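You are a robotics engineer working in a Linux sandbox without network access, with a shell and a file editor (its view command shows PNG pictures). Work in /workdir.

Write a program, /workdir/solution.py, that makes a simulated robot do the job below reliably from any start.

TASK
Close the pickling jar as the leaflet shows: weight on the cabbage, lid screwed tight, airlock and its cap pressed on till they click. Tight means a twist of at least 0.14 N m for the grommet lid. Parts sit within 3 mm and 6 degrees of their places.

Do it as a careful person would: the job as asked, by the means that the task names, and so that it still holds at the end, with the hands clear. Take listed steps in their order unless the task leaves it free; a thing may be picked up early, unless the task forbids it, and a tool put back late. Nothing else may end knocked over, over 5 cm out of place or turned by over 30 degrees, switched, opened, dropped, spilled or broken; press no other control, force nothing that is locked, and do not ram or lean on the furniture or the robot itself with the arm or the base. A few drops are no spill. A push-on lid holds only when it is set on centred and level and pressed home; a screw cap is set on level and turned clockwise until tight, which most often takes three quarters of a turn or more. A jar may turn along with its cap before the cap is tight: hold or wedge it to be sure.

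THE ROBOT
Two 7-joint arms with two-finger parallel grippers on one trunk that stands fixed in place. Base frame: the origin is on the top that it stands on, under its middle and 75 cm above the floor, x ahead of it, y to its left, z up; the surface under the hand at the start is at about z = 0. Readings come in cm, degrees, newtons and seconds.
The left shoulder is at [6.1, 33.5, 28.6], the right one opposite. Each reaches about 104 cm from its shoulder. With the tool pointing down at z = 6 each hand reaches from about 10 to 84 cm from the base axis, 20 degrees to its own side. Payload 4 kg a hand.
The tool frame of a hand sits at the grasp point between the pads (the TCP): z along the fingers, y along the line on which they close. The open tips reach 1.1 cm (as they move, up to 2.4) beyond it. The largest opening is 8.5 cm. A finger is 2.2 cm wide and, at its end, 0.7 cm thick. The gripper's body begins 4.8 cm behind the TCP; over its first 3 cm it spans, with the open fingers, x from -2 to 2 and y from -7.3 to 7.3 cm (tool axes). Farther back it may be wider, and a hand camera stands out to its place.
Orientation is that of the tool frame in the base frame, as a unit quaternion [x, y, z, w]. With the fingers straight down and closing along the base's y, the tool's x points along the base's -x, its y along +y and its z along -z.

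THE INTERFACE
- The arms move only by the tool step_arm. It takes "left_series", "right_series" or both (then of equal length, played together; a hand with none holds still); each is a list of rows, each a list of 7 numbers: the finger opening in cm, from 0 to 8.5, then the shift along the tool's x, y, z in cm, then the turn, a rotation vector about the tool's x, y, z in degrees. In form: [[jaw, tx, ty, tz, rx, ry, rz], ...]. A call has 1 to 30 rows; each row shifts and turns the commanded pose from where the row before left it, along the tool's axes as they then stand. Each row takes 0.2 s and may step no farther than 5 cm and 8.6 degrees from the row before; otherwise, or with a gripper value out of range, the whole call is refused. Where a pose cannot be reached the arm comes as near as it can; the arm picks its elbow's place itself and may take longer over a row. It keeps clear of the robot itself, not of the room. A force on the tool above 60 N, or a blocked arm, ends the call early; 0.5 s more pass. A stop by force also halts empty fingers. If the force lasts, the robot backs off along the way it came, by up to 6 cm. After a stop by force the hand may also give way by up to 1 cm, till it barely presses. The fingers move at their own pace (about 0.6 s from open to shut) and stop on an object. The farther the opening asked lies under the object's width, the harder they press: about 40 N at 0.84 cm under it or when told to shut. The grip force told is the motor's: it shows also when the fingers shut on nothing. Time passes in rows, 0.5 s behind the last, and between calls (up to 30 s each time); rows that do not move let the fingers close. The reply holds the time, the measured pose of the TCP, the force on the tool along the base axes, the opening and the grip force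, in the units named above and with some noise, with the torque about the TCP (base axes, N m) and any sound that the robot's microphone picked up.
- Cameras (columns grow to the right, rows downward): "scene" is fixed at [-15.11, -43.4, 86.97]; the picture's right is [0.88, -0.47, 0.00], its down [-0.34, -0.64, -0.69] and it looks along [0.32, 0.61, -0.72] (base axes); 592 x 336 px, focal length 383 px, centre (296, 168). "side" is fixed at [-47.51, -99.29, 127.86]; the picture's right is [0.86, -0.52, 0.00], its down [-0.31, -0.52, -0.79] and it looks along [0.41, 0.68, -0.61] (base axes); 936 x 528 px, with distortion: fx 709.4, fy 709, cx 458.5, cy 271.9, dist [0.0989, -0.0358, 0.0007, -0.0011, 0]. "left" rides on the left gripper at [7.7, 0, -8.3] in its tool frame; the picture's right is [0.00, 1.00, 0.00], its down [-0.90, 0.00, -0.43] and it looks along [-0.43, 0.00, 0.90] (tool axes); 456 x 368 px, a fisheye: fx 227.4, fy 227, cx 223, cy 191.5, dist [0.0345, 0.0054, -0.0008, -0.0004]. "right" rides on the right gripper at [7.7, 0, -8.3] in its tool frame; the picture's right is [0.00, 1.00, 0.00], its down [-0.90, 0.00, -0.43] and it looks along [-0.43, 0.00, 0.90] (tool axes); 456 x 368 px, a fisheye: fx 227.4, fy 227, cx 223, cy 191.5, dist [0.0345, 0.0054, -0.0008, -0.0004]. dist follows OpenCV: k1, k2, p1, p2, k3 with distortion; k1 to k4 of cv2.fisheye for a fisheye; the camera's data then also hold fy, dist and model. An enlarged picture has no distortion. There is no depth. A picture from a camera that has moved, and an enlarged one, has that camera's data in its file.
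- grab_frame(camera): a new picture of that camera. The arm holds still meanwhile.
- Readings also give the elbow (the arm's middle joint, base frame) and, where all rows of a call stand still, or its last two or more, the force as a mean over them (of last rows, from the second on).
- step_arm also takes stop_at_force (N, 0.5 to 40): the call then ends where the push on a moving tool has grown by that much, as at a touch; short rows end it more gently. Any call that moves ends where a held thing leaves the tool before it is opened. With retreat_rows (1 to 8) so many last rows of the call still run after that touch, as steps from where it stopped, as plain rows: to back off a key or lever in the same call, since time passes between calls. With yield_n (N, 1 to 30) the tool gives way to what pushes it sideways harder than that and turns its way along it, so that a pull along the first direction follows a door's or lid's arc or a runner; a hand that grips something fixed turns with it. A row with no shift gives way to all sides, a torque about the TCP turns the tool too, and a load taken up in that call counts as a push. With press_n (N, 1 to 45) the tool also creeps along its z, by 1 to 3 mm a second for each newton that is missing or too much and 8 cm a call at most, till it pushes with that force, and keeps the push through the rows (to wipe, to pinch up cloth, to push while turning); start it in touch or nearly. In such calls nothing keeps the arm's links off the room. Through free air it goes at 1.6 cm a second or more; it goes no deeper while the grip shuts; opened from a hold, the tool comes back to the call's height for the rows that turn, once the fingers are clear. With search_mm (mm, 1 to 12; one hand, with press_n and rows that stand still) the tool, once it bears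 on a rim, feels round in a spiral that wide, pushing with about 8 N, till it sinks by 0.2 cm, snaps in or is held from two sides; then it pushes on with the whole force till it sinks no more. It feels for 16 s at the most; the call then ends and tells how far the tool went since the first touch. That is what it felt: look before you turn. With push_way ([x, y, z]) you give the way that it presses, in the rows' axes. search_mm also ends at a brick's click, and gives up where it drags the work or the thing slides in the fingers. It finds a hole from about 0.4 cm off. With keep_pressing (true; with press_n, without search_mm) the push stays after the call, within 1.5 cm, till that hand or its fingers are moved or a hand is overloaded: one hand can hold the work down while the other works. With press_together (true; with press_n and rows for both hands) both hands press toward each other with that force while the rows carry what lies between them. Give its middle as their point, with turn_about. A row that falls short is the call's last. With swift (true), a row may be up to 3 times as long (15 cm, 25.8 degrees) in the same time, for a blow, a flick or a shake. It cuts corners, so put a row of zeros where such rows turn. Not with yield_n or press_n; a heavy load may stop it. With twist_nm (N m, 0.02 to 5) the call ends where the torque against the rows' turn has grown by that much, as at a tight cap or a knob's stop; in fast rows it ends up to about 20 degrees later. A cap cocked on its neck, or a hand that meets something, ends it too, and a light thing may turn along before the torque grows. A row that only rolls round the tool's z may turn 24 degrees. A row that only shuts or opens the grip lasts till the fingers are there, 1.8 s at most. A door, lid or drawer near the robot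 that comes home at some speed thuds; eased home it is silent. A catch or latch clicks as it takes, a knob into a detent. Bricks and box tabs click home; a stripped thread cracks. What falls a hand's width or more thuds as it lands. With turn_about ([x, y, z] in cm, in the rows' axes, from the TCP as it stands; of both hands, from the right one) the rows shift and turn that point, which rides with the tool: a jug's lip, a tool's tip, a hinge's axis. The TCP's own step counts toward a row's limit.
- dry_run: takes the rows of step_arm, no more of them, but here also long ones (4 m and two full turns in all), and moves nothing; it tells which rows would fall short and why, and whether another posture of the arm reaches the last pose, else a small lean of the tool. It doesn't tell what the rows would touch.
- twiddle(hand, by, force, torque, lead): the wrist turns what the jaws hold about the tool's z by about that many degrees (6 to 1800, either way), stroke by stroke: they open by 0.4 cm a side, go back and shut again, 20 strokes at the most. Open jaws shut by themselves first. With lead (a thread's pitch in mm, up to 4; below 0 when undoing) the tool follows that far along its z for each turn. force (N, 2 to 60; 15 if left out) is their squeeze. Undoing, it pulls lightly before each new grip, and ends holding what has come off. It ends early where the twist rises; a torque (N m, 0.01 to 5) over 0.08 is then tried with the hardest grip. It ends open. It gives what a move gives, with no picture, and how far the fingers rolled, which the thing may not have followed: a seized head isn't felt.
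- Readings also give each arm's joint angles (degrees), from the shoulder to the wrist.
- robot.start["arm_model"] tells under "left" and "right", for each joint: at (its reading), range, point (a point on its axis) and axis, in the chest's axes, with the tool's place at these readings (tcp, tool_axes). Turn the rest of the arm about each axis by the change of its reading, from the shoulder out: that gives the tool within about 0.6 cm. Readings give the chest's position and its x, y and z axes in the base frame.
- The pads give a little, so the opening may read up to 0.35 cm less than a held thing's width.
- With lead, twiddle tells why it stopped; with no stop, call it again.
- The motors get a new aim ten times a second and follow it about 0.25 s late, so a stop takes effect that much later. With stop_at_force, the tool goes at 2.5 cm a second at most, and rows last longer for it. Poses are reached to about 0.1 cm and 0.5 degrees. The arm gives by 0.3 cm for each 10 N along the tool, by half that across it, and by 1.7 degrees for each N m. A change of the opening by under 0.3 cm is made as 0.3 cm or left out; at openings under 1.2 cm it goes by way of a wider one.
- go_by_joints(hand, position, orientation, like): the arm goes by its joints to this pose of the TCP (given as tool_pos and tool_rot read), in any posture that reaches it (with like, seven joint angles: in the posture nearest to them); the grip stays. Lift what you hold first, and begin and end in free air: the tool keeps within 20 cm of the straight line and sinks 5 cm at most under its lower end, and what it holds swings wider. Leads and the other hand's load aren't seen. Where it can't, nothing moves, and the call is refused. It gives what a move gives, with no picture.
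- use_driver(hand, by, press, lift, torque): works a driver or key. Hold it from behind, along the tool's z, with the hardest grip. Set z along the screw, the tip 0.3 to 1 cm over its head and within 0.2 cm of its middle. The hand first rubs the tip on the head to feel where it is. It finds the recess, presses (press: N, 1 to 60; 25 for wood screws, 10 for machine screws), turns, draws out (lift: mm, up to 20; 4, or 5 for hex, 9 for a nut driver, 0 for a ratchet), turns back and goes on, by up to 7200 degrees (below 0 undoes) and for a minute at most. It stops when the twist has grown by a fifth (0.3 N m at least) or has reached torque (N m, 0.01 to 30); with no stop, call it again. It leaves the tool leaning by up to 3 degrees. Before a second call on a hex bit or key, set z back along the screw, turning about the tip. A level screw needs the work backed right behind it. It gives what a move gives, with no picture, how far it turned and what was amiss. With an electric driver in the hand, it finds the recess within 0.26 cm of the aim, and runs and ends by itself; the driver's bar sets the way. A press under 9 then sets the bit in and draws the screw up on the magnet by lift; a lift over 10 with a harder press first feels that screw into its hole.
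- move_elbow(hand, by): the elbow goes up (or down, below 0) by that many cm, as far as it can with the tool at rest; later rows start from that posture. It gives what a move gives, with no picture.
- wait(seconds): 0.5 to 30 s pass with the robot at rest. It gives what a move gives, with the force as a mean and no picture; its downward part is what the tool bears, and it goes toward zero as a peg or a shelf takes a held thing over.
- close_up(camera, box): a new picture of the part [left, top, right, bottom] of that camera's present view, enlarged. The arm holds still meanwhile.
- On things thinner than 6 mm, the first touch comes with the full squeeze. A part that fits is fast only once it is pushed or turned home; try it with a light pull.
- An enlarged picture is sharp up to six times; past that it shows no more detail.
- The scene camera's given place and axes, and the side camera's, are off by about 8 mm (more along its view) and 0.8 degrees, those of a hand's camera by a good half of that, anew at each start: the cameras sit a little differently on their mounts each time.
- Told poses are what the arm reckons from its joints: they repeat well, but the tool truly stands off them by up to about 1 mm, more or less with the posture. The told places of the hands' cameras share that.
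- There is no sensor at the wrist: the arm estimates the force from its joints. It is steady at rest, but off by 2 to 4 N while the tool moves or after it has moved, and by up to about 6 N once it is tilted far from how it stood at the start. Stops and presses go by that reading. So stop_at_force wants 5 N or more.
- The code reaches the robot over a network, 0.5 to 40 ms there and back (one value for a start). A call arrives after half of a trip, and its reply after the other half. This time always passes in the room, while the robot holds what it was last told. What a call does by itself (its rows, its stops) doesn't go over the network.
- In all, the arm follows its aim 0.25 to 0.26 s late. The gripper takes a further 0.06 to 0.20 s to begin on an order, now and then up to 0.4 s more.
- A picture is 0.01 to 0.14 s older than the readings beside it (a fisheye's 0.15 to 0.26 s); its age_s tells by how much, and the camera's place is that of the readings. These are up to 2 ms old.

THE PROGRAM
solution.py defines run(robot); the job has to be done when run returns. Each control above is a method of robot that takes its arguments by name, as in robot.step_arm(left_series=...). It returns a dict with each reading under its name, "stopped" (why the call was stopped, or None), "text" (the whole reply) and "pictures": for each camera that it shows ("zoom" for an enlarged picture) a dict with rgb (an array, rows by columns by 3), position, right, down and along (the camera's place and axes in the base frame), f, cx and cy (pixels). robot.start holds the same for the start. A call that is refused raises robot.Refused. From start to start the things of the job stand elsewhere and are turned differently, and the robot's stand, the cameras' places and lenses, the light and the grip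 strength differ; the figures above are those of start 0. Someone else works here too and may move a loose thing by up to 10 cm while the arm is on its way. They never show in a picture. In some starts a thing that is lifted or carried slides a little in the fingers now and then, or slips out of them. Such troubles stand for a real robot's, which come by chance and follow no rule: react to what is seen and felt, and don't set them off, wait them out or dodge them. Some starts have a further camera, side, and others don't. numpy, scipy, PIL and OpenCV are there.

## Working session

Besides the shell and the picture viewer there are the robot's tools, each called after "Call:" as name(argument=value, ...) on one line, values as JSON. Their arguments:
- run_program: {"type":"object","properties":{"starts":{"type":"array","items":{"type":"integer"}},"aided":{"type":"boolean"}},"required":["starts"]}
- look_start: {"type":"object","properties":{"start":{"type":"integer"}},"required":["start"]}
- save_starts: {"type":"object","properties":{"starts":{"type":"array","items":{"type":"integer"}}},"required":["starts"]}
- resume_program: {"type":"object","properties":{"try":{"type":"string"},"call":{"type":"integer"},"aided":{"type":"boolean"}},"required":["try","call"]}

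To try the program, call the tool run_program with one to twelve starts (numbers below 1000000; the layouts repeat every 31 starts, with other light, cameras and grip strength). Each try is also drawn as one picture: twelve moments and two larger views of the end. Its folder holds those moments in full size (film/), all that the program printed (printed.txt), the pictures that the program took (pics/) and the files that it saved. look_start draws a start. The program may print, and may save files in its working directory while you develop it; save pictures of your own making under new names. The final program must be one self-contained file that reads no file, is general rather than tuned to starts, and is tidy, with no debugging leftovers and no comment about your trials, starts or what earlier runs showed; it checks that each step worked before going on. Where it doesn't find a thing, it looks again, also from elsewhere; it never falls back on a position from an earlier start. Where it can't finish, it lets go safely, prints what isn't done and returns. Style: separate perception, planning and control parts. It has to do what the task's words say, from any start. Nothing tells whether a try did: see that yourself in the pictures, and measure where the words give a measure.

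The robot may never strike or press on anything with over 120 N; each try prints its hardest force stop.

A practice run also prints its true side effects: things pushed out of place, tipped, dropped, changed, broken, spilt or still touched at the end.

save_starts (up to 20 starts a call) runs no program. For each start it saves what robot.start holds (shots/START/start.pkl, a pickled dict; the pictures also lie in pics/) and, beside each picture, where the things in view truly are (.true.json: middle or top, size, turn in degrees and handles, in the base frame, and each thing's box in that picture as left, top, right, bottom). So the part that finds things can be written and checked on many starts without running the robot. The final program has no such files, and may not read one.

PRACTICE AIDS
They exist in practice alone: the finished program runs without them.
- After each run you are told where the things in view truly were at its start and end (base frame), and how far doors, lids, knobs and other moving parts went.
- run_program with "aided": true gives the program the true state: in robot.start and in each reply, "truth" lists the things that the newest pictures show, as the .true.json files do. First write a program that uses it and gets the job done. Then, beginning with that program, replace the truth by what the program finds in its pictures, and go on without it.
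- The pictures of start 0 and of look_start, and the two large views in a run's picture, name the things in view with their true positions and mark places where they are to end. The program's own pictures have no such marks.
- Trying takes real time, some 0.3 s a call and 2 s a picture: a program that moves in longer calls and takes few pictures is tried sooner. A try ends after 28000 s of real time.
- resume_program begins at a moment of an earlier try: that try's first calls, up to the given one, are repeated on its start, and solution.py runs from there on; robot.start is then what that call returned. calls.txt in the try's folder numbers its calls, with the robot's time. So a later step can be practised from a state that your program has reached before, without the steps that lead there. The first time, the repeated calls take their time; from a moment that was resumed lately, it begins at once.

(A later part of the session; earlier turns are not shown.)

```bash
cd /workdir && ./build.sh log && cat src/dev_log.py && cat src/a_geo.py src/b_parts.py
```

```text
# ---- dev logging (never in the final file)
import time as _t, pickle as _pk
np.set_printoptions(precision=2,suppress=True,linewidth=200)
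_N={JAR:'pickling jar',WEIGHT:'pickle weight',LID:'grommet lid',CUP:'airlock cup',BELL:'float bell',CAP:'vent cap'}
_F=open('log.txt','w');_T={};_S={'n':0,'clock':0,'t0':_t.time()}
def _log(*a): print('%6.1f %4.0f #%d'%(_S['clock'],_t.time()-_S['t0'],_S['n']),*a,file=_F,flush=True)
class _R:
    def __init__(s,r): s.r=r;s.start=r.start;s.Refused=r.Refused;_T.update({t['name']:t for t in r.start.get('truth',[])})
    def __getattr__(s,n):
        def call(**k):
            _S['n']+=1
            try: a=getattr(s.r,n)(**k)
            except s.Refused as e: _log('  REFUSED',n,str(e)[:200]);raise
            _S['clock']=a.get('clock',_S['clock'])
            for t in a.get('truth',[]) or []:
                o=_T.get(t['name'])
                if o and t['name'] in _N.values() and n in('close_up','grab_frame') and norm(np.subtract(o['centre'],t['centre']))>1 and max(o['centre'][2],t['centre'][2])<9: _log('  TRUTH MOVED',t['name'],o['centre'],t['centre'])
                _T[t['name']]=t
            ex=[l[:90] for l in a['text'].splitlines() if l.startswith(('heard','stopped','the '))]
            if n=='step_arm' and (ex or len(k)>1):
                h='left' if 'left_series' in k else 'right'
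                _log('    step',len(k[h+'_series']),{x:y for x,y in k.items() if 'series' not in x and x!='push_way'},a[h+'_tool_pos'],'F',a[h+'_wrist_force'],'T',a[h+'_torque'][2],'w',a[h+'_gripper_width'],ex or '')
            elif ex or (n=='dry_run' and any('short' in x and a[x] for x in a)): _log('    ',n,ex or a['text'][:300])
            return a
        return call
_K=[]
def _fitlog(tag,eye,part,f):
    t=_T.get(_N[part]);e=''
    if t: e='err %s true tilt %s'%(part.middle(f.place)-t['centre'],t.get('tilt'))+(' offjar %s'%(np.subtract(t['centre'],_T[_N[JAR]]['centre'])[:2]) if t['centre'][2]>10 else '')
    _log('   fit',tag,part.name,'q%.2f s%.2f'%(f.quality,f.score),f.place.foot,'t%.1f'%f.place.tilt,e,eye.hand.side[0],eye.hand.arm.joints.round().astype(int).tolist())
    if f.view is not None:
        ed=visible_edges(part,f.place,f.view.camera.origin,eye.fitter(f.view,part).covered);im=f.view.rgb[...,::-1].astype(np.uint8).copy()
        for p,tt in zip(f.view.project(ed.points),ed.tints): cv2.circle(im,(int(p[0]*16),int(p[1]*16)),16,(255,0,0) if tt=='shade' else (0,255,0),-1,cv2.LINE_AA,4)
        h=eye.hand;v=f.view
        _K.append(dict(n=_S['n'],tag=tag,part=part.name,rgb=cv2.imencode('.png',v.rgb.astype(np.uint8))[1],told=(v.told.origin,v.told.axes),focal=v.focal,centre=v.centre,error=v.mount.error.copy(),known=v.mount.known,pose=(h.pose.origin,h.pose.axes),width=h.width,side=h.side,joints=h.arm.joints,
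          load=h.load and (h.load.part.name,h.load.place.foot,h.load.place.axis,h.load.width),places={p.name:(q.foot,q.axis) for p,q in eye.bench.places.items()},board=(eye.bench.board.origin,eye.bench.board.axes),fit=(f.place.foot,f.place.axis,f.quality),truth=t,all={k:(x['centre'],x.get('tilt')) for k,x in _T.items() if k in _N.values()},seated=[p.name for p in _S['job'].seated]))
        cv2.imwrite('fit%03d_%s_%s.jpg'%(_S['n'],tag,part.name.split()[-1]),im)
def _wrap(c,n,after=None,before=None):
    f=getattr(c,n)
    def g(s,*a,**k):
        if before: before(s,*a,**k)
        t=_t.time();r=f(s,*a,**k)
        if after: after(s,r,_t.time()-t,*a,**k)
        return r
    setattr(c,n,g)
_wrap(Eye,'measure',lambda s,r,t,part,*a,**k:_fitlog('see',s,part,r))
_wrap(Eye,'held',lambda s,r,t:_fitlog('held',s,s.hand.load.part,r))
_wrap(Mount,'calibrate',lambda s,r,t,*a:_log('  calib',s.error,r))
_wrap(Planner,'pickups',lambda s,r,t,arms,p,h,k,on,*a:_log(' pickups',p.name,on.__name__,'%.0fs'%t,[(ro.arm.side,g.hold.width,g.tilt,g.skew,round(float(ro.cost),1)) for g,ro in r]))
_wrap(Planner,'from_above',lambda s,r,t,*a,**k:_log(' from_above','%.0fs'%t,[(ro.arm.side,g.tilt,g.sweep,round(float(ro.cost),1)) for g,ro in r]))
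_wrap(Planner,'viewpoint',lambda s,r,t,arm,p,*a,**k:_log('  viewpoint',p.name,'%.1fs'%t,r and round(r.cost,1)) if r is None or t>3 else 0)
_wrap(Planner,'rakes',lambda s,r,t,*a:_log(' rakes','%.0fs'%t,[(ro.arm.side,w,ro.poses[1].origin,ro.poses[2].origin,round(float(ro.cost),1)) for w,ro in r]))
_wrap(Job,'centre',before=lambda s,p:_log('RECENTRE',s.off_centre(p)))
_wrap(Job,'press_home',before=lambda s,p:_log('PRESS_HOME'))
_wrap(Job,'check',lambda s,r,t,h,p:_log('  checked',p.name,s.off_centre(p)))
_wrap(Hand,'enter',lambda s,r,t,ro:0 if r else _log('  enter failed',ro.poses[0].origin))
_wrap(Hand,'grip',lambda s,r,t,l:_log('  grip',s.side,l.part.name,s.width,s.pose.origin))
_wrap(Job,'stroke',lambda s,r,t,*a:_log('  stroke twist %.2f lid z %.2f'%(r,s.bench.places[LID].foot[2])))
_wrap(Job,'let_go',before=lambda s,h,*a,**k:_log('  let go',h.load.part.name,'off %.2f'%s.standing_off(h),(h.load_place.foot-s.places[JAR].foot)[:2],'tilt %.1f'%h.load_place.tilt))
_wrap(Job,'attempt',before=lambda s,st,r:_log('STEP',getattr(st,'__name__',None) or st.args[0].name))
_wrap(Job,'do',before=lambda s:_S.update(job=s))
_wrap(Hand,'move',lambda s,r,t,*g,**k:_log('    move err',s.pose.origin-g[-1].origin) if s.load or norm(s.pose.origin-g[-1].origin)>.2 else 0)
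_wrap(Hand,'swing',lambda s,r,t,*g:_log('    swing with load',r) if s.load else 0)
_init=Trouble.__init__
def _ti(s,*a): _log('TROUBLE',*a);_init(s,*a)
Trouble.__init__=_ti
_run=run
def run(robot):
    try: _run(_R(robot));_log('END')
    except Exception:
        import traceback;_log('CRASH',traceback.format_exc())
    finally: _pk.dump(_K,open('fits.pkl','wb'))
"""Close a pickling jar: weight, screw lid, airlock cup, float bell and vent cap.

Lengths are in cm, angles in degrees, forces in N and torques in N m.
The file holds, in this order: geometry, models, perception, planning, control and the job.
"""
import itertools
from dataclasses import dataclass, replace
from functools import lru_cache, partial, reduce

import cv2
import numpy as np
from scipy.optimize import least_squares
from scipy.spatial.transform import Rotation


# ======================================================================================
# Geometry
# ======================================================================================

AHEAD, LEFT, UP = np.eye(3)


def norm(vectors):
    return np.sqrt(np.einsum("...i,...i", vectors, vectors))


def unit(vectors):
    return vectors / np.maximum(norm(vectors), 1e-9)[..., None]


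def turn(vector):
    """Matrix of a rotation vector in degrees."""
    return cv2.Rodrigues(np.radians(np.asarray(vector, float)))[0]


def turn_vector(matrix):
    return np.degrees(Rotation.from_matrix(matrix).as_rotvec())


def angle(a, b):
    return np.degrees(np.arctan2(norm(np.cross(a, b)), np.sum(a * b, axis=-1)))


def align(a, b):
    """The smallest rotation that takes direction a to direction b."""
    return turn(unit(np.cross(a, b)) * angle(a, b))


def heading(azimuth):
    return turn(azimuth * UP) @ AHEAD


def basis(axis):
    """Axes (as columns) whose z is the given axis and whose y is level."""
    level = np.cross(UP, axis)
    level = unit(level) if norm(level) > 0.1 else unit(np.cross(axis, AHEAD))
    return np.column_stack([np.cross(level, axis), level, axis])


def box_distance(coordinates, low, high):
    """Signed distance to a box along the axes; the points come as one array per coordinate."""
    excess = [np.maximum(a - values, values - b) for values, a, b in zip(coordinates, low, high)]
    return np.sqrt(sum(np.maximum(e, 0) ** 2 for e in excess)) + np.minimum(reduce(np.maximum, excess), 0)


def line_distance(points, start, end):
    way = np.subtract(end, start)
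    share = np.clip((points - start) @ way / (way @ way), 0, 1)
    return norm(points - start - share[..., None] * way)


@dataclass(frozen=True, eq=False)
class Pose:
    """A frame: its origin and its axes (as columns)."""
    origin: np.ndarray
    axes: np.ndarray

    def outer(self, points):
        return np.asarray(points) @ self.axes.T + self.origin

    def inner(self, points):
        return (points - self.origin) @ self.axes

    def shifted(self, shift):
        return Pose(self.origin + shift, self.axes)

    def turned(self, rotation, pivot):
        return Pose(pivot + rotation @ (self.origin - pivot), rotation @ self.axes)

    def steps_to(self, goal, length, degrees):
        """Evenly spaced poses after this one, up to the goal."""
        shift, roll = goal.origin - self.origin, turn_vector(goal.axes @ self.axes.T)
        count = int(np.ceil(max(norm(shift) / length, norm(roll) / degrees, 1)))
        return [Pose(self.origin + shift * i / count, turn(roll * i / count) @ self.axes)
                for i in range(1, count + 1)]


@dataclass(frozen=True, eq=False)
class Place:
    """Where a round part is: the middle of its foot and the direction from foot to top."""
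    foot: np.ndarray
    axis: np.ndarray

    def at(self, height):
        return self.foot + height * self.axis

    def raised(self, height):
        return Place(self.at(height), self.axis)

    def seen_from(self, pose):
        return Place(pose.inner(self.foot), self.axis @ pose.axes)

    def carried_by(self, pose):
        return Place(pose.outer(self.foot), pose.axes @ self.axis)

    def polar(self, points):
        """Radius and height of points in the part's own frame."""
        offset = points - self.foot
        height = offset @ self.axis
        return np.sqrt(np.maximum(norm(offset) ** 2 - height ** 2, 0)), height

    def circle(self, radius, height, count):
        phase = np.linspace(0, 2 * np.pi, count, endpoint=False)
        spokes = np.column_stack([np.cos(phase), np.sin(phase)]) @ basis(self.axis)[:, :2].T
        return self.at(height) + radius * spokes

    @property
    def tilt(self):
        return angle(self.axis, UP)


# ======================================================================================
# Models of the parts and of the hand
# ======================================================================================

@dataclass(frozen=True)
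class Hold:
    """A stretch of a part that the pads can take."""
    width: float
    lowest: float       # the pads stay above this height of the part
    reach: float        # how far the tips go past the part's axis
    play: float = 2.0   # by how much the fingers open wider on their way in
    cost: float = 0.0


@dataclass(frozen=True)
class Part:
    name: str
    rings: tuple        # its body: inner radius, outer radius, bottom, top
    looks: tuple = ()   # what a camera sees of it: radius, bottom, top, tint
    marks: tuple = ()   # dark lines drawn round it: radius, height
    holds: tuple = ()
    rough_holds: tuple = ()     # good enough to move it into the open
    seat: float = 0.0   # height of its foot above the jar's foot once it is home
    entry: float = 0.0  # from this far above its seat it may touch something
    drop: float = 0.0   # how far above its seat it may be let go
    play: tuple = ()    # how far beside and above its seat, and how tilted, it can be once it is set on
    crown: Hold = None  # where the fingertips can press on it from above
    knob: Hold = None   # where they can take it again once it lies in its place

    @property
    def radius(self):
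        return max(ring[1] for ring in self.rings)

    @property
    def height(self):
        return max(ring[3] for ring in self.rings)

    @property
    def extent(self):
        return np.hypot(self.radius, self.height / 2)

    def middle(self, place):
        return place.at(self.height / 2)

    def distance(self, place, points):
        polar = place.polar(points)
        return np.min([box_distance(polar, (inner or -outer, bottom), (outer, top))
                       for inner, outer, bottom, top in self.rings], axis=0)

    def sits(self, place, jar):
        """Whether it stands on the jar, centred, level and low enough."""
        beside, height = jar.polar(place.foot)
        return beside < self.play[0] and -1 < height - self.seat < self.play[1] and place.tilt < self.play[2]

    def skin(self, place):
        """Points spread over the outside of the part."""
        return np.vstack([place.circle(outer, height, 16) for _, outer, bottom, top in self.rings
                          for height in np.linspace(bottom, top, 2 + int((top - bottom) / 2))])


JAR = Part("jar",
           rings=((0, 5.1, 0, 1.5), (0, 4.85, 1.5, 9.2), (4.5, 4.85, 9.2, 11.4), (3.6, 3.95, 11.4, 13.4)),
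           looks=((4.6, 1.3, 9.2, "purple"), (5.16, 0.3, 1.3, "teal")))
WEIGHT = Part("weight",
              rings=((0, 3.3, 0, 1.4), (0, 0.9, 1.4, 3.6)),
              looks=((3.32, 0.25, 1.2, "pale"), (0.9, 1.2, 3.45, "pale")),
              holds=(Hold(1.8, 1.85, 0.8),), seat=9.2, entry=4.6, drop=0.9, play=(1.5, 0.8, 6), knob=Hold(1.8, 2.5, 0.8, 1.0))
LID = Part("lid",
           rings=((4.1, 4.5, 0, 1.2), (0, 4.5, 1.2, 1.6), (0, 2.25, 1.6, 3.4), (0.42, 0.9, 3.4, 3.6)),
           looks=((4.533, 0.15, 1.6, "teal"), (2.165, 1.6, 3.4, "teal"), (0.92, 3.4, 3.6, "orange")),
           holds=(Hold(4.5, 2.0, 0.7),), seat=12.2, entry=1.6, play=(0.8, 1.0, 6))
CUP = Part("airlock cup",
           rings=((0, 0.4, 0, 2.6), (0, 1.75, 2.6, 2.9), (1.55, 1.75, 2.9, 8.8)),
           looks=((1.745, 2.63, 8.83, "pale"), (0.41, 0.03, 2.63, "pale")), marks=((1.75, 5.55),),
           holds=(Hold(3.5, 4.4, 1.0), Hold(3.5, 5.6, 0.6, 1.2, cost=1.5)),
           rough_holds=tuple(Hold(3.5, lowest, 0.4, 1.2, abs(lowest - 4.6) / 2) for lowest in (3.2, 4.6, 6.0, 7.0)),
           seat=13.2, entry=3.0, play=(0.5, 0.8, 6), crown=Hold(2.7, 9.1, 0, 0))
BELL = Part("float bell",
            rings=((0, 1.05, 0, 3.4), (0, 0.4, 3.4, 5.2)),
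            looks=((1.055, 0.01, 3.36, "yellow"), (0.403, 3.36, 5.2, "yellow")),
            holds=(Hold(0.8, 3.9, 0.5, 1.5),),
            rough_holds=(Hold(2.1, 0.6, 0.5, 1.5), Hold(2.1, 0.6, 0.15, 1.2, 1.0), Hold(2.1, -0.4, 0.15, 1.2, 1.5)),
            seat=17.0, entry=5.4, drop=2.2, play=(0.7, 1.0, 12), knob=Hold(0.8, 4.65, 1.1, 1.7))
CAP = Part("vent cap",
           rings=((0, 2.15, 0, 2.0),),
           looks=((2.168, 0.1, 1.96, "red"),),
           holds=(Hold(4.3, 0.45, 0.8), Hold(4.3, 0.45, 0.5, 1.0, cost=1.5)),
           seat=21.2, entry=1.3, play=(0.5, 0.6, 6), crown=Hold(0, 2.3, 0, 0))
SOCKET = Part("socket", rings=((0, 1.4, 0, 3.0),))
PARTS = (JAR, LID, WEIGHT, CUP, BELL, CAP)

THREAD_PITCH = 0.4
THREAD_RISE = 0.6       # a lid that is only set on stands this much above its seat
BOARD_HALF = np.array([13.5, 26.0])
BOARD_TOP = 1.1
SOCKET_AT = (-10.0, 18.5, BOARD_TOP)
OPEN = 8.5
CAMERA = Pose(np.array([7.7, 0, -8.3]), np.array([[0, -0.903, -0.430], [1, 0, 0], [0, -0.430, 0.903]]))


def tool_axes(azimuth, tilt, axis=UP):
    """Fingers down along an axis and tilted about their closing line; below 0 the camera is the lower side."""
    return basis(axis) @ turn(azimuth * UP) @ np.diag([-1.0, 1.0, -1.0]) @ turn(tilt * LEFT)


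def tip_reach(width):
    """How far the fingertips stand out beyond the TCP at this opening."""
    return np.sqrt(5.715 ** 2 - (width / 2 - 0.55) ** 2) - 3.256


def hand_boxes(width):
    """The gripper as boxes in the tool frame: low corner, high corner, margin to keep."""
    tip, gap = tip_reach(width), width / 2
    finger = [((-1.1, gap, tip - 0.6), (1.1, gap + 0.8, tip), 0.2),
              ((-1.1, gap, tip - 3.8), (1.1, gap + 1.4, tip - 0.6), 0.2),
              ((-2.0, gap, tip - 6.0), (2.0, min(gap + 3.6, 7.4), tip - 3.8), 0.4),
              ((-2.0, 0.0, -9.5), (2.0, 6.3 + 0.13 * width, -4.8), 0.5)]
    mirrored = [((low[0], -high[1], low[2]), (high[0], -low[1], high[2]), margin) for low, high, margin in finger]
    cameras = [((3.5, -1.5, -11.6), (9.8, 1.5, -8.2), 0.7), ((3.3, -4.6, -16.8), (8.0, 4.6, -14.0), 0.7),
               ((-5.6, -1.5, -12.0), (-2.0, 1.5, -8.0), 0.5)]
    return finger + mirrored + cameras


@lru_cache(maxsize=None)
def hand_balls(width):
    """The hand as balls in the tool frame: rows of x, y, z and radius."""
    balls = [(0, 0, -depth, 4.6) for depth in (11.5, 14, 17, 20, 23, 27)]
    for low, high, margin in hand_boxes(width):
        ticks = [np.linspace(a, b, 2 + int((b - a) / (0.5 + 3 * margin))) for a, b in zip(low, high)]
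        balls += [(*point, margin) for point in itertools.product(*ticks)]
    return np.array(balls)


@dataclass(frozen=True, eq=False)
class Load:
    """A part in the hand, with its place in the tool frame."""
    part: Part
    place: Place
    width: float

    def pose_for(self, goal, azimuth):
        """The tool pose that puts the part at a place, turned about its axis by azimuth."""
        axes = tool_axes(azimuth, 0, goal.axis) @ align(self.place.axis, -UP)
        return Pose(goal.foot - axes @ self.place.foot, axes)

    def pose_near(self, goal, pose):
        """The tool pose that puts the part at a place with the least turn from a given pose."""
        axes = align(pose.axes @ self.place.axis, goal.axis) @ pose.axes
        return Pose(goal.foot - axes @ self.place.foot, axes)

    def balls(self):
        skin = self.part.skin(self.place)
        return np.column_stack([skin, np.full(len(skin), 0.5)])


def is_hidden(eye, points, width, load=None):
    """Which points (tool frame) the fingers or their load hide from the eye."""
    way = points - eye
    way = np.where(np.abs(way) < 1e-9, 1e-9, way)
    hidden = np.zeros(len(points), bool)
    for low, high, _ in hand_boxes(width)[:8]:
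        near, far = (np.subtract(low, 0.15) - eye) / way, (np.add(high, 0.15) - eye) / way
        entry, leave = np.minimum(near, far).max(axis=1), np.maximum(near, far).min(axis=1)
        hidden |= (entry < leave) & (entry > 0) & (entry < 1)
    if load is not None:
        rays = eye + unit(way)[:, None] * np.arange(6, 20, 0.6)[:, None]
        hidden |= load.part.distance(load.place, rays).min(axis=1) < 0.5
    return hidden
```

Call:
run_program(starts=[65,67,68,69,70,71,72,73,74,75,76,77], aided=true)

```text
start 65: the program ran to its end; ended at 537 s after 363 calls; force stops 0; side effects: pk lock on the floor; picture: runs/035_start65/film.png
truly, at the start (base frame, cm): pickling jar middle [22.0, 2.0, 7.8], turned -90.0 degrees; pickle weight middle [29.0, -17.9, 2.9], turned 27.0 degrees; float bell middle [21.3, -13.5, 3.7], turned -121.0 degrees; grommet lid middle [27.8, 15.5, 2.9], turned 119.0 degrees; airlock cup middle [12.3, 19.8, 2.8], turned -75.0 degrees; vent cap middle [13.1, -17.1, 2.1], turned 50.0 degrees; pickling leaflet middle [50.6, 2.0, 13.3], turned -90.0 degrees; bean jug middle [47.0, -27.1, 4.3], turned -90.0 degrees; masa ball middle [50.1, 29.9, 3.3]; nutcracker lever middle [40.8, 60.0, 19.6], turned to -95.0 degrees (shut -95.0, open 0.0); masa ball middle [59.1, 28.9, 3.3]; pickling board middle [25.5, 3.0, 2.1], turned -90.0 degrees; pastry dough middle [57.1, 44.0, 3.3]; pastry board middle [57.0, 40.0, 0.8], turned 180.0 degrees
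truly, at the end (base frame, cm): pickling jar middle [22.1, 2.1, 7.8], turned -90.0 degrees; pickle weight middle [22.1, 2.0, 12.1], turned 37.0 degrees; float bell middle [21.3, -13.5, 3.7], turned -121.0 degrees; grommet lid middle [22.1, 2.1, 15.1], turned -131.0 degrees; airlock cup middle [-54.3, 31.2, -73.2], turned -43.0 degrees; vent cap middle [13.1, -17.1, 2.1], turned 50.0 degrees; cherry stoner plunger middle [27.0, 79.0, 18.7], slid to -0.0 (shut 0.0, open 3.4); pickling board middle [25.5, 3.0, 2.1], turned -90.0 degrees; nutcracker lever middle [40.8, 60.0, 19.6], turned to -95.0 degrees (shut -95.0, open 0.0); pickling leaflet middle [50.6, 2.0, 13.3], turned -90.0 degrees
truly, parts that move: nutcracker lever turns from -95 (shut) to 0 (open) degrees: -95 at the start, -95 to -95 on the way, -95 at the end; cherry stoner plunger slides from 0 (shut) to 34 (open) mm: -0 at the start, -0 to -0 on the way, -0 at the end
Trouble: the airlock cup is no longer in the fingers
Trouble: the airlock cup does not sit in its place
Trouble: the airlock cup is not where it was
Trouble: the airlock cup does not sit in its place
Trouble: the airlock cup does not sit in its place
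Trouble: the airlock cup does not sit in its place
Trouble: the airlock cup does not sit in its place
Trouble: the airlock cup is not where it was
Trouble: the airlock cup does not sit in its place
Trouble: the airlock cup does not sit in its place
Trouble: the airlock cup does not sit in its place
Trouble: the airlock cup does not sit in its place
Not done: press the airlock cup on; put the float bell in; press the vent cap on

start 67: the program ran to its end; ended at 613 s after 359 calls; force stops 0; side effects: none; picture: runs/035_start67/film.png
truly, at the start (base frame, cm): pickling jar middle [26.7, -32.3, 7.8], turned -90.0 degrees; pickle weight middle [32.3, -45.8, 2.9], turned 69.0 degrees; float bell middle [18.8, -53.6, 3.7], turned 14.0 degrees; grommet lid middle [36.4, -19.5, 2.9], turned -116.0 degrees; airlock cup middle [21.5, -18.0, 2.8], turned -93.0 degrees; vent cap middle [26.7, -54.3, 2.1], turned 54.0 degrees; masa ball middle [55.1, -5.1, 3.3]; bean jug middle [52.0, -62.1, 4.3], turned -90.0 degrees; nutcracker lever middle [45.8, 25.0, 19.6], turned to -95.0 degrees (shut -95.0, open 0.0); masa ball middle [64.1, -6.1, 3.3]; pickling leaflet middle [59.6, -32.6, 13.3], turned -88.0 degrees; pastry dough middle [62.0, 9.0, 3.3]; pastry board middle [62.0, 5.0, 0.8], turned 180.0 degrees; pickling board middle [30.2, -31.3, 2.1], turned -90.0 degrees
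truly, at the end (base frame, cm): pickling jar middle [26.8, -32.3, 7.8], turned -89.0 degrees; pickle weight middle [26.8, -32.2, 12.1], turned 69.0 degrees; float bell middle [26.8, -32.2, 20.7], turned 19.0 degrees; grommet lid middle [26.8, -32.3, 15.1], turned 35.0 degrees; airlock cup middle [26.8, -32.3, 18.7], turned 99.0 degrees; vent cap middle [26.8, -32.3, 23.3], turned 153.0 degrees; pickling board middle [30.3, -31.3, 2.1], turned -90.0 degrees; cherry stoner plunger middle [32.0, 44.0, 18.7], slid to -0.0 (shut 0.0, open 3.4); pickling leaflet middle [59.6, -32.6, 13.3], turned -88.0 degrees
truly, parts that move: nutcracker lever turns from -95 (shut) to 0 (open) degrees: -95 at the start, -95 to -95 on the way, -95 at the end; cherry stoner plunger slides from 0 (shut) to 34 (open) mm: -0 at the start, -0 to -0 on the way, -0 at the end
Trouble: the left hand did not get where it was sent
Trouble: the left hand did not get where it was sent
The jar is closed.

start 68: the program ran to its end; ended at 676 s after 389 calls; force stops 0; side effects: none; picture: runs/035_start68/film.png
truly, at the start (base frame, cm): pickling jar middle [26.9, -32.7, 7.8], turned -90.0 degrees; pickle weight middle [39.9, -32.7, 2.9], turned 142.0 degrees; float bell middle [18.0, -35.0, 3.7], turned 1.0 degrees; grommet lid middle [29.8, -17.9, 2.9], turned 160.0 degrees; airlock cup middle [20.2, -19.8, 2.8], turned -180.0 degrees; vent cap middle [26.3, -48.3, 2.1], turned -80.0 degrees; masa ball middle [55.1, -5.1, 3.3]; pickling leaflet middle [55.5, -32.0, 13.3], turned -90.0 degrees; masa ball middle [64.1, -6.1, 3.3]; bean jug middle [52.0, -62.1, 4.3], turned -90.0 degrees; pastry dough middle [62.0, 9.0, 3.3]; pastry board middle [62.0, 5.0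, 0.8], turned 180.0 degrees; nutcracker lever middle [45.8, 25.0, 19.6], turned to -95.0 degrees (shut -95.0, open 0.0); pickling board middle [30.4, -31.7, 2.1], turned -90.0 degrees; scrap cup middle [60.0, 24.5, 3.0], turned 180.0 degrees; nutcracker middle [33.5, 25.0, 3.4], turned -90.0 degrees
truly, at the end (base frame, cm): pickling jar middle [27.1, -32.7, 7.8], turned -91.0 degrees; pickle weight middle [27.1, -32.8, 12.1], turned -129.0 degrees; float bell middle [27.1, -32.8, 20.7], turned -37.0 degrees; grommet lid middle [27.1, -32.7, 15.1], turned -12.0 degrees; airlock cup middle [27.1, -32.7, 18.7], turned 100.0 degrees; vent cap middle [27.1, -32.7, 23.3], turned 9.0 degrees; pickling board middle [30.4, -31.7, 2.1], turned -90.0 degrees; pickling leaflet middle [55.5, -32.0, 13.3], turned -90.0 degrees
truly, parts that move: nutcracker lever turns from -95 (shut) to 0 (open) degrees: -95 at the start, -95 to -95 on the way, -95 at the end; cherry stoner plunger slides from 0 (shut) to 34 (open) mm: -0 at the start, -0 to -0 on the way, -0 at the end
The jar is closed.

start 69: the program ran to its end; ended at 513 s after 331 calls; force stops 0; side effects: none; picture: runs/035_start69/film.png
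truly, at the start (base frame, cm): pickling jar middle [22.0, 2.0, 7.8], turned -90.0 degrees; pickle weight middle [32.8, -16.9, 2.9], turned 147.0 degrees; float bell middle [18.5, 18.6, 3.7], turned -23.0 degrees; grommet lid middle [29.2, 16.3, 2.9], turned 83.0 degrees; airlock cup middle [15.5, 13.4, 2.8], turned -107.0 degrees; vent cap middle [20.9, -16.8, 2.1], turned 90.0 degrees; nutcracker lever middle [40.8, 60.0, 19.6], turned to -95.0 degrees (shut -95.0, open 0.0); pickling leaflet middle [54.1, 2.8, 13.3], turned -89.0 degrees; pickling board middle [25.5, 3.0, 2.1], turned -90.0 degrees; butter churn crank middle [72.0, 63.1, 23.7], turned to -0.0 degrees (shut 0.0, open 360.0); pastry dough middle [57.1, 44.0, 3.3]; masa ball middle [50.1, 29.9, 3.3]; bean jug middle [47.0, -27.1, 4.3], turned -90.0 degrees; scrap cup middle [55.0, 59.5, 3.0], turned 180.0 degrees; pastry board middle [57.0, 40.0, 0.8], turned 180.0 degrees; masa ball middle [59.1, 28.9, 3.3]
truly, at the end (base frame, cm): pickling jar middle [22.0, 2.2, 7.8], turned -94.0 degrees; pickle weight middle [21.9, 2.3, 12.1], turned -176.0 degrees; float bell middle [21.9, 2.2, 20.7], turned -54.0 degrees; grommet lid middle [22.0, 2.2, 15.1], turned -71.0 degrees; airlock cup middle [22.0, 2.2, 18.7], turned -60.0 degrees; vent cap middle [22.0, 2.2, 23.3], turned 140.0 degrees; cherry stoner plunger middle [27.0, 79.0, 18.7], slid to -0.0 (shut 0.0, open 3.4); pickling board middle [25.5, 3.0, 2.1], turned -90.0 degrees; nutcracker lever middle [40.8, 60.0, 19.6], turned to -95.0 degrees (shut -95.0, open 0.0); pickling leaflet middle [54.1, 2.8, 13.3], turned -89.0 degrees
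truly, parts that move: nutcracker lever turns from -95 (shut) to 0 (open) degrees: -95 at the start, -95 to -95 on the way, -95 at the end; butter churn crank turns from 0 (shut) to 360 (open) degrees: -0 at the start, -0 to -0 on the way, -0 at the end; cherry stoner plunger slides from 0 (shut) to 34 (open) mm: -0 at the start, -0 to -0 on the way, -0 at the end
The jar is closed.

start 70: the program ran to its end; ended at 526 s after 339 calls; force stops 0; side effects: none; picture: runs/035_start70/film.png
truly, at the start (base frame, cm): pickling jar middle [22.0, -3.0, 7.8], turned -90.0 degrees; pickle weight middle [27.9, -23.9, 2.9], turned -32.0 degrees; float bell middle [18.3, 10.9, 3.7], turned -101.0 degrees; grommet lid middle [33.4, 17.4, 2.9], turned 32.0 degrees; airlock cup middle [20.9, 22.0, 2.8], turned -157.0 degrees; vent cap middle [10.9, -23.5, 1.7], turned 68.0 degrees; nutcracker lever middle [40.8, 55.0, 19.6], turned to -95.0 degrees (shut -95.0, open 0.0); pickling leaflet middle [50.5, -2.0, 13.3], turned -90.0 degrees; butter churn crank middle [72.0, 58.1, 23.7], turned to -0.0 degrees (shut 0.0, open 360.0); pastry dough middle [57.1, 39.0, 3.3]; pickling board middle [25.5, -2.0, 2.1], turned -90.0 degrees; scrap cup middle [55.0, 54.5, 3.0], turned 180.0 degrees; pastry board middle [57.0, 35.0, 0.8], turned 180.0 degrees; masa ball middle [50.1, 24.9, 3.3]; masa ball middle [59.1, 23.9, 3.3]; walnut middle [48.8, 63.9, 1.9], turned 1.0 degrees
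truly, at the end (base frame, cm): pickling jar middle [22.1, -2.9, 7.8], turned -91.0 degrees; pickle weight middle [22.1, -2.9, 12.1], turned -3.0 degrees; float bell middle [22.0, -2.8, 20.7], turned -117.0 degrees; grommet lid middle [22.1, -2.9, 15.1], turned -129.0 degrees; airlock cup middle [22.1, -2.9, 18.7], turned -59.0 degrees; vent cap middle [22.1, -2.9, 23.3], turned 106.0 degrees; pickling board middle [25.5, -2.0, 2.1], turned -90.0 degrees; pickling leaflet middle [50.5, -2.0, 13.3], turned -90.0 degrees
truly, parts that move: nutcracker lever turns from -95 (shut) to 0 (open) degrees: -95 at the start, -95 to -95 on the way, -95 at the end; butter churn crank turns from 0 (shut) to 360 (open) degrees: -0 at the start, -0 to -0 on the way, -0 at the end; cherry stoner plunger slides from 0 (shut) to 34 (open) mm: -0 at the start, -0 to -0 on the way, -0 at the end
The jar is closed.

start 71: the program ran to its end; ended at 611 s after 345 calls; force stops 0; side effects: none; picture: runs/035_start71/film.png
truly, at the start (base frame, cm): pickling jar middle [22.0, -38.0, 7.8], turned -90.0 degrees; pickle weight middle [31.8, -56.1, 2.9], turned -95.0 degrees; float bell middle [13.7, -28.9, 3.7], turned -49.0 degrees; grommet lid middle [22.9, -15.9, 2.9], turned 46.0 degrees; airlock cup middle [13.5, -7.8, 1.7], turned 84.0 degrees; vent cap middle [11.2, -48.0, 1.8], turned 15.0 degrees; pickling leaflet middle [52.6, -38.1, 13.3], turned -90.0 degrees; nutcracker lever middle [40.8, 20.0, 19.6], turned to -95.0 degrees (shut -95.0, open 0.0); bean jug middle [47.0, -67.1, 4.3], turned -90.0 degrees; masa ball middle [50.1, -10.1, 3.3]; pastry dough middle [57.0, 4.0, 3.3]; masa ball middle [59.1, -11.1, 3.3]; pickling board middle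 [25.5, -37.0, 2.1], turned -90.0 degrees; pastry board middle [57.0, 0.0, 0.8], turned 180.0 degrees; butter churn crank middle [72.0, 23.1, 23.7], turned to -0.0 degrees (shut 0.0, open 360.0); scrap cup middle [55.0, 19.5, 3.0], turned 180.0 degrees
truly, at the end (base frame, cm): pickling jar middle [22.0, -38.0, 7.8], turned -90.0 degrees; pickle weight middle [22.2, -38.1, 12.1], turned -64.0 degrees; float bell middle [22.1, -38.0, 20.7], turned -27.0 degrees; grommet lid middle [22.0, -38.0, 15.1], turned 177.0 degrees; airlock cup middle [22.0, -38.0, 18.7], turned -1.0 degrees; vent cap middle [22.0, -38.0, 23.3], turned 113.0 degrees; pickling board middle [25.5, -37.0, 2.1], turned -90.0 degrees; cherry stoner plunger middle [27.0, 39.0, 18.7], slid to -0.0 (shut 0.0, open 3.4); pickling leaflet middle [52.6, -38.1, 13.3], turned -90.0 degrees
truly, parts that move: nutcracker lever turns from -95 (shut) to 0 (open) degrees: -95 at the start, -95 to -95 on the way, -95 at the end; butter churn crank turns from 0 (shut) to 360 (open) degrees: -0 at the start, -0 to -0 on the way, -0 at the end; cherry stoner plunger slides from 0 (shut) to 34 (open) mm: -0 at the start, -0 to -0 on the way, -0 at the end
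The jar is closed.

start 72: the program ran to its end; ended at 565 s after 339 calls; force stops 0; side effects: none; picture: runs/035_start72/film.png
truly, at the start (base frame, cm): pickling jar middle [26.9, -23.4, 7.8], turned -91.0 degrees; pickle weight middle [39.0, -30.1, 2.9], turned 143.0 degrees; float bell middle [18.5, -42.8, 3.7], turned -113.0 degrees; grommet lid middle [39.3, -16.2, 2.9], turned -84.0 degrees; airlock cup middle [25.9, 2.6, 2.8], turned 84.0 degrees; vent cap middle [24.6, -33.4, 2.1], turned 115.0 degrees; masa ball middle [55.1, 4.9, 3.3]; pickling leaflet middle [55.5, -22.0, 13.3], turned -90.0 degrees; bean jug middle [52.0, -52.1, 4.3], turned -90.0 degrees; masa ball middle [64.1, 3.9, 3.3]; nutcracker lever middle [45.8, 35.0, 19.6], turned to -95.0 degrees (shut -95.0, open 0.0); pastry dough middle [62.0, 19.0, 3.3]; pastry board middle [62.0, 15.0, 0.8], turned 180.0 degrees
truly, at the end (base frame, cm): pickling jar middle [27.1, -23.5, 7.8], turned -93.0 degrees; pickle weight middle [27.1, -23.5, 12.1], turned -160.0 degrees; float bell middle [27.1, -23.6, 20.7], turned -115.0 degrees; grommet lid middle [27.1, -23.5, 15.1], turned 79.0 degrees; airlock cup middle [27.1, -23.5, 18.7], turned -60.0 degrees; vent cap middle [27.1, -23.5, 23.3], turned 116.0 degrees; cherry stoner plunger middle [32.0, 54.0, 18.7], slid to -0.0 (shut 0.0, open 3.4); pickling board middle [30.4, -22.5, 2.1], turned -91.0 degrees; pickling leaflet middle [55.5, -22.0, 13.3], turned -90.0 degrees
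truly, parts that move: nutcracker lever turns from -95 (shut) to 0 (open) degrees: -95 at the start, -95 to -95 on the way, -95 at the end; cherry stoner plunger slides from 0 (shut) to 34 (open) mm: -0 at the start, -0 to -0 on the way, -0 at the end
Trouble: the airlock cup is not quite where it was seen
Trouble: the float bell is not quite where it was seen
The jar is closed.

start 73: the program ran to its end; ended at 900 s after 475 calls; force stops 0; side effects: none; picture: runs/035_start73/film.png
truly, at the start (base frame, cm): pickling jar middle [27.0, -33.0, 7.8], turned -90.0 degrees; pickle weight middle [30.6, -49.4, 2.9], turned -53.0 degrees; float bell middle [13.9, -30.3, 1.0], turned -91.0 degrees; grommet lid middle [29.8, -20.6, 2.9], turned 123.0 degrees; airlock cup middle [15.4, -5.2, 1.7], turned -143.0 degrees; vent cap middle [16.0, -50.8, 1.8], turned 54.0 degrees; bean jug middle [52.0, -62.1, 4.3], turned -90.0 degrees; pickling leaflet middle [55.5, -32.0, 13.3], turned -90.0 degrees; nutcracker lever middle [45.8, 25.0, 19.6], turned to -95.0 degrees (shut -95.0, open 0.0); pickling board middle [30.5, -32.0, 2.1], turned -90.0 degrees; masa ball middle [55.1, -5.1, 3.3]; masa ball middle [64.1, -6.1, 3.3]
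truly, at the end (base frame, cm): pickling jar middle [27.1, -33.2, 7.8], turned -91.0 degrees; pickle weight middle [27.1, -33.2, 12.1], turned 21.0 degrees; float bell middle [27.2, -33.1, 20.7], turned -74.0 degrees; grommet lid middle [27.1, -33.2, 15.1], turned -141.0 degrees; airlock cup middle [27.1, -33.2, 18.7], turned 104.0 degrees; vent cap middle [27.1, -33.2, 23.3], turned 168.0 degrees; pickling board middle [30.5, -32.0, 2.1], turned -90.0 degrees; cherry stoner plunger middle [32.0, 44.0, 18.7], slid to -0.0 (shut 0.0, open 3.4); pickling leaflet middle [55.5, -32.0, 13.3], turned -90.0 degrees
truly, parts that move: nutcracker lever turns from -95 (shut) to 0 (open) degrees: -95 at the start, -95 to -95 on the way, -95 at the end; cherry stoner plunger slides from 0 (shut) to 34 (open) mm: -0 at the start, -0 to -0 on the way, -0 at the end
Trouble: the weight is no longer in the fingers
Trouble: the weight is no longer in the fingers
Trouble: the weight is no longer in the fingers
Trouble: the airlock cup is not quite where it was seen
The jar is closed.

start 74: the program ran to its end; ended at 1129 s after 609 calls; force stops 0; side effects: none; picture: runs/035_start74/film.png
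truly, at the start (base frame, cm): pickling jar middle [22.0, -3.0, 7.8], turned -90.0 degrees; pickle weight middle [34.4, -21.7, 2.9], turned 88.0 degrees; float bell middle [12.6, -8.0, 3.7], turned 142.0 degrees; grommet lid middle [25.4, 14.9, 2.9], turned -144.0 degrees; airlock cup middle [12.3, 22.9, 2.8], turned 32.0 degrees; vent cap middle [23.0, -26.5, 2.1], turned -70.0 degrees; pickling leaflet middle [53.2, -2.5, 13.3], turned -87.0 degrees; masa ball middle [50.1, 24.9, 3.3]; nutcracker lever middle [40.8, 55.0, 19.6], turned to -95.0 degrees (shut -95.0, open 0.0); pickling board middle [25.5, -2.0, 2.1], turned -90.0 degrees; masa ball middle [59.1, 23.9, 3.3]; pastry dough middle [57.0, 39.0, 3.3]; pastry board middle [57.0, 35.0, 0.8], turned 180.0 degrees; bean jug middle [47.0, -32.1, 4.3], turned -90.0 degrees
truly, at the end (base frame, cm): pickling jar middle [21.9, -2.9, 7.8], turned -94.0 degrees; pickle weight middle [22.0, -2.8, 12.1], turned 153.0 degrees; float bell middle [21.8, -2.6, 20.7], turned 56.0 degrees; grommet lid middle [21.9, -2.9, 15.1], turned 57.0 degrees; airlock cup middle [21.9, -2.9, 18.7], turned -80.0 degrees; vent cap middle [23.7, 11.6, 2.1], turned -120.0 degrees; cherry stoner plunger middle [27.0, 74.0, 18.7], slid to -0.0 (shut 0.0, open 3.4); nutcracker lever middle [40.8, 55.0, 19.6], turned to -95.0 degrees (shut -95.0, open 0.0); pickling board middle [25.5, -2.0, 2.1], turned -90.0 degrees; pickling leaflet middle [53.2, -2.5, 13.3], turned -87.0 degrees
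truly, parts that move: nutcracker lever turns from -95 (shut) to 0 (open) degrees: -95 at the start, -95 to -95 on the way, -95 at the end; cherry stoner plunger slides from 0 (shut) to 34 (open) mm: -0 at the start, -0 to -0 on the way, -0 at the end
Trouble: the airlock cup is not quite where it was seen
Trouble: the airlock cup is not quite where it was seen
Trouble: the vent cap is no longer in the fingers
Trouble: the vent cap did not come to sit in its place
Trouble: the vent cap did not come to sit in its place
Trouble: the vent cap did not come to sit in its place
Trouble: the vent cap did not come to sit in its place
Trouble: the vent cap did not come to sit in its place
Trouble: the vent cap did not come to sit in its place
Trouble: the vent cap did not come to sit in its place
Trouble: the vent cap did not come to sit in its place
Trouble: the vent cap did not come to sit in its place
Trouble: the vent cap did not come to sit in its place
Trouble: the vent cap is no longer in the fingers
Not done: press the vent cap on

start 75: the program ran to its end; ended at 605 s after 357 calls; force stops 0; side effects: none; picture: runs/035_start75/film.png
truly, at the start (base frame, cm): pickling jar middle [22.0, -3.0, 7.8], turned -90.0 degrees; pickle weight middle [31.2, -19.7, 2.9], turned -164.0 degrees; float bell middle [8.7, -4.2, 1.0], turned 90.0 degrees; grommet lid middle [28.7, 14.4, 2.9], turned 89.0 degrees; airlock cup middle [19.9, 20.8, 2.8], turned -21.0 degrees; vent cap middle [12.5, 5.2, 2.1], turned 12.0 degrees; pickling leaflet middle [50.5, -2.0, 13.3], turned -90.0 degrees; pickling board middle [25.5, -2.0, 2.1], turned -90.0 degrees; bean jug middle [47.0, -32.1, 4.3], turned -90.0 degrees; masa ball middle [50.1, 24.9, 3.3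]; nutcracker lever middle [40.8, 55.0, 19.6], turned to -95.0 degrees (shut -95.0, open 0.0)
truly, at the end (base frame, cm): pickling jar middle [22.0, -2.9, 7.8], turned -92.0 degrees; pickle weight middle [22.0, -3.0, 12.1], turned -125.0 degrees; float bell middle [22.0, -3.0, 20.7], turned 133.0 degrees; grommet lid middle [22.0, -2.9, 15.1], turned -123.0 degrees; airlock cup middle [22.0, -2.9, 18.7], turned -40.0 degrees; vent cap middle [22.0, -2.9, 23.3], turned 8.0 degrees; cherry stoner plunger middle [27.0, 74.0, 18.7], slid to -0.0 (shut 0.0, open 3.4); pickling board middle [25.5, -2.0, 2.1], turned -90.0 degrees; nutcracker lever middle [40.8, 55.0, 19.6], turned to -95.0 degrees (shut -95.0, open 0.0); pickling leaflet middle [50.5, -2.0, 13.3], turned -90.0 degrees
truly, parts that move: nutcracker lever turns from -95 (shut) to 0 (open) degrees: -95 at the start, -95 to -95 on the way, -95 at the end; cherry stoner plunger slides from 0 (shut) to 34 (open) mm: -0 at the start, -0 to -0 on the way, -0 at the end
Trouble: the float bell is not quite where it was seen
The jar is closed.

start 76: the program ran to its end; ended at 918 s after 553 calls; force stops 0; side effects: none; picture: runs/035_start76/film.png
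truly, at the start (base frame, cm): pickling jar middle [22.0, 2.0, 7.8], turned -90.0 degrees; pickle weight middle [32.0, -18.2, 2.9], turned -88.0 degrees; float bell middle [9.3, 10.3, 1.0], turned 84.0 degrees; grommet lid middle [34.8, 12.5, 2.9], turned 94.0 degrees; airlock cup middle [12.7, 2.8, 2.8], turned 80.0 degrees; vent cap middle [12.4, -7.5, 2.1], turned 166.0 degrees; nutcracker lever middle [40.8, 60.0, 19.6], turned to -95.0 degrees (shut -95.0, open 0.0); pastry dough middle [57.1, 44.0, 3.3]; butter churn crank middle [72.0, 63.1, 23.7], turned to -0.0 degrees (shut 0.0, open 360.0); pastry board middle [57.0, 40.0, 0.8], turned 180.0 degrees; masa ball middle [50.1, 29.9, 3.3]; masa ball middle [59.1, 28.9, 3.3]; scrap cup middle [55.0, 59.5, 3.0], turned 180.0 degrees; pickling leaflet middle [50.5, 3.0, 13.3], turned -90.0 degrees; rolling pin middle [74.0, 41.0, 2.8], turned -90.0 degrees; walnut middle [48.8, 68.9, 1.9], turned 1.0 degrees
truly, at the end (base frame, cm): pickling jar middle [22.0, 2.1, 7.8], turned -90.0 degrees; pickle weight middle [22.0, 2.0, 12.1], turned -85.0 degrees; float bell middle [22.1, 2.2, 20.7], turned 75.0 degrees; grommet lid middle [22.0, 2.1, 15.1], turned -37.0 degrees; airlock cup middle [22.0, 2.1, 18.7], turned 145.0 degrees; vent cap middle [22.0, 2.1, 23.3], turned 176.0 degrees; cherry stoner plunger middle [27.0, 79.0, 18.7], slid to -0.0 (shut 0.0, open 3.4); pickling board middle [25.5, 3.0, 2.1], turned -90.0 degrees; nutcracker lever middle [40.8, 60.0, 19.6], turned to -95.0 degrees (shut -95.0, open 0.0); pickling leaflet middle [50.5, 3.0, 13.3], turned -90.0 degrees
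truly, parts that move: nutcracker lever turns from -95 (shut) to 0 (open) degrees: -95 at the start, -95 to -95 on the way, -95 at the end; butter churn crank turns from 0 (shut) to 360 (open) degrees: -0 at the start, -0 to -0 on the way, -0 at the end; cherry stoner plunger slides from 0 (shut) to 34 (open) mm: -0 at the start, -0 to -0 on the way, -0 at the end
Trouble: the airlock cup is no longer in the fingers
Trouble: the airlock cup does not sit in its place
Trouble: the airlock cup does not sit in its place
Trouble: the airlock cup does not sit in its place
Trouble: the airlock cup does not sit in its place
Trouble: the float bell has slid in the fingers
Trouble: the float bell is no longer in the fingers
The jar is closed.

start 77: the program ran to its end; ended at 596 s after 363 calls; force stops 0; side effects: none; picture: runs/035_start77/film.png
truly, at the start (base frame, cm): pickling jar middle [27.0, 7.0, 7.8], turned -90.0 degrees; pickle weight middle [40.3, 7.1, 2.9], turned 90.0 degrees; float bell middle [13.6, 24.5, 1.0], turned -90.0 degrees; grommet lid middle [38.5, 20.5, 2.9], turned -174.0 degrees; airlock cup middle [19.4, 18.2, 2.8], turned 24.0 degrees; vent cap middle [20.5, -9.5, 2.1], turned -90.0 degrees; nutcracker lever middle [45.8, 65.0, 19.6], turned to -95.0 degrees (shut -95.0, open 0.0); pickling leaflet middle [58.1, 7.2, 13.3], turned -93.0 degrees; pickling board middle [30.5, 8.0, 2.1], turned -90.0 degrees; bean jug middle [52.0, -22.1, 4.3], turned -90.0 degrees; pastry dough middle [62.1, 49.0, 3.3]; nutcracker middle [33.5, 65.0, 3.4], turned -90.0 degrees; masa ball middle [55.1, 34.9, 3.3]; cherry stoner plunger middle [32.0, 84.0, 18.7], slid to -0.0 (shut 0.0, open 3.4); scrap cup middle [60.0, 64.5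, 3.0], turned 180.0 degrees; butter churn crank middle [77.0, 68.1, 23.7], turned to -0.0 degrees (shut 0.0, open 360.0)
truly, at the end (base frame, cm): pickling jar middle [27.0, 7.2, 7.8], turned -94.0 degrees; pickle weight middle [27.0, 7.2, 12.1], turned 117.0 degrees; float bell middle [27.1, 7.1, 20.7], turned -105.0 degrees; grommet lid middle [27.0, 7.2, 15.1], turned 72.0 degrees; airlock cup middle [27.0, 7.2, 18.7], turned -60.0 degrees; vent cap middle [27.0, 7.2, 23.3], turned -40.0 degrees; pickling board middle [30.5, 8.0, 2.1], turned -90.0 degrees; cherry stoner plunger middle [32.0, 84.0, 18.7], slid to -0.0 (shut 0.0, open 3.4); nutcracker lever middle [45.8, 65.0, 19.6], turned to -95.0 degrees (shut -95.0, open 0.0); pickling leaflet middle [58.1, 7.2, 13.3], turned -93.0 degrees
truly, parts that move: nutcracker lever turns from -95 (shut) to 0 (open) degrees: -95 at the start, -95 to -95 on the way, -95 at the end; cherry stoner plunger slides from 0 (shut) to 34 (open) mm: -0 at the start, -0 to -0 on the way, -0 at the end; butter churn crank turns from 0 (shut) to 360 (open) degrees: -0 at the start, -0 to -0 on the way, -0 at the end
Trouble: the float bell is no longer in the fingers
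The jar is closed.
```

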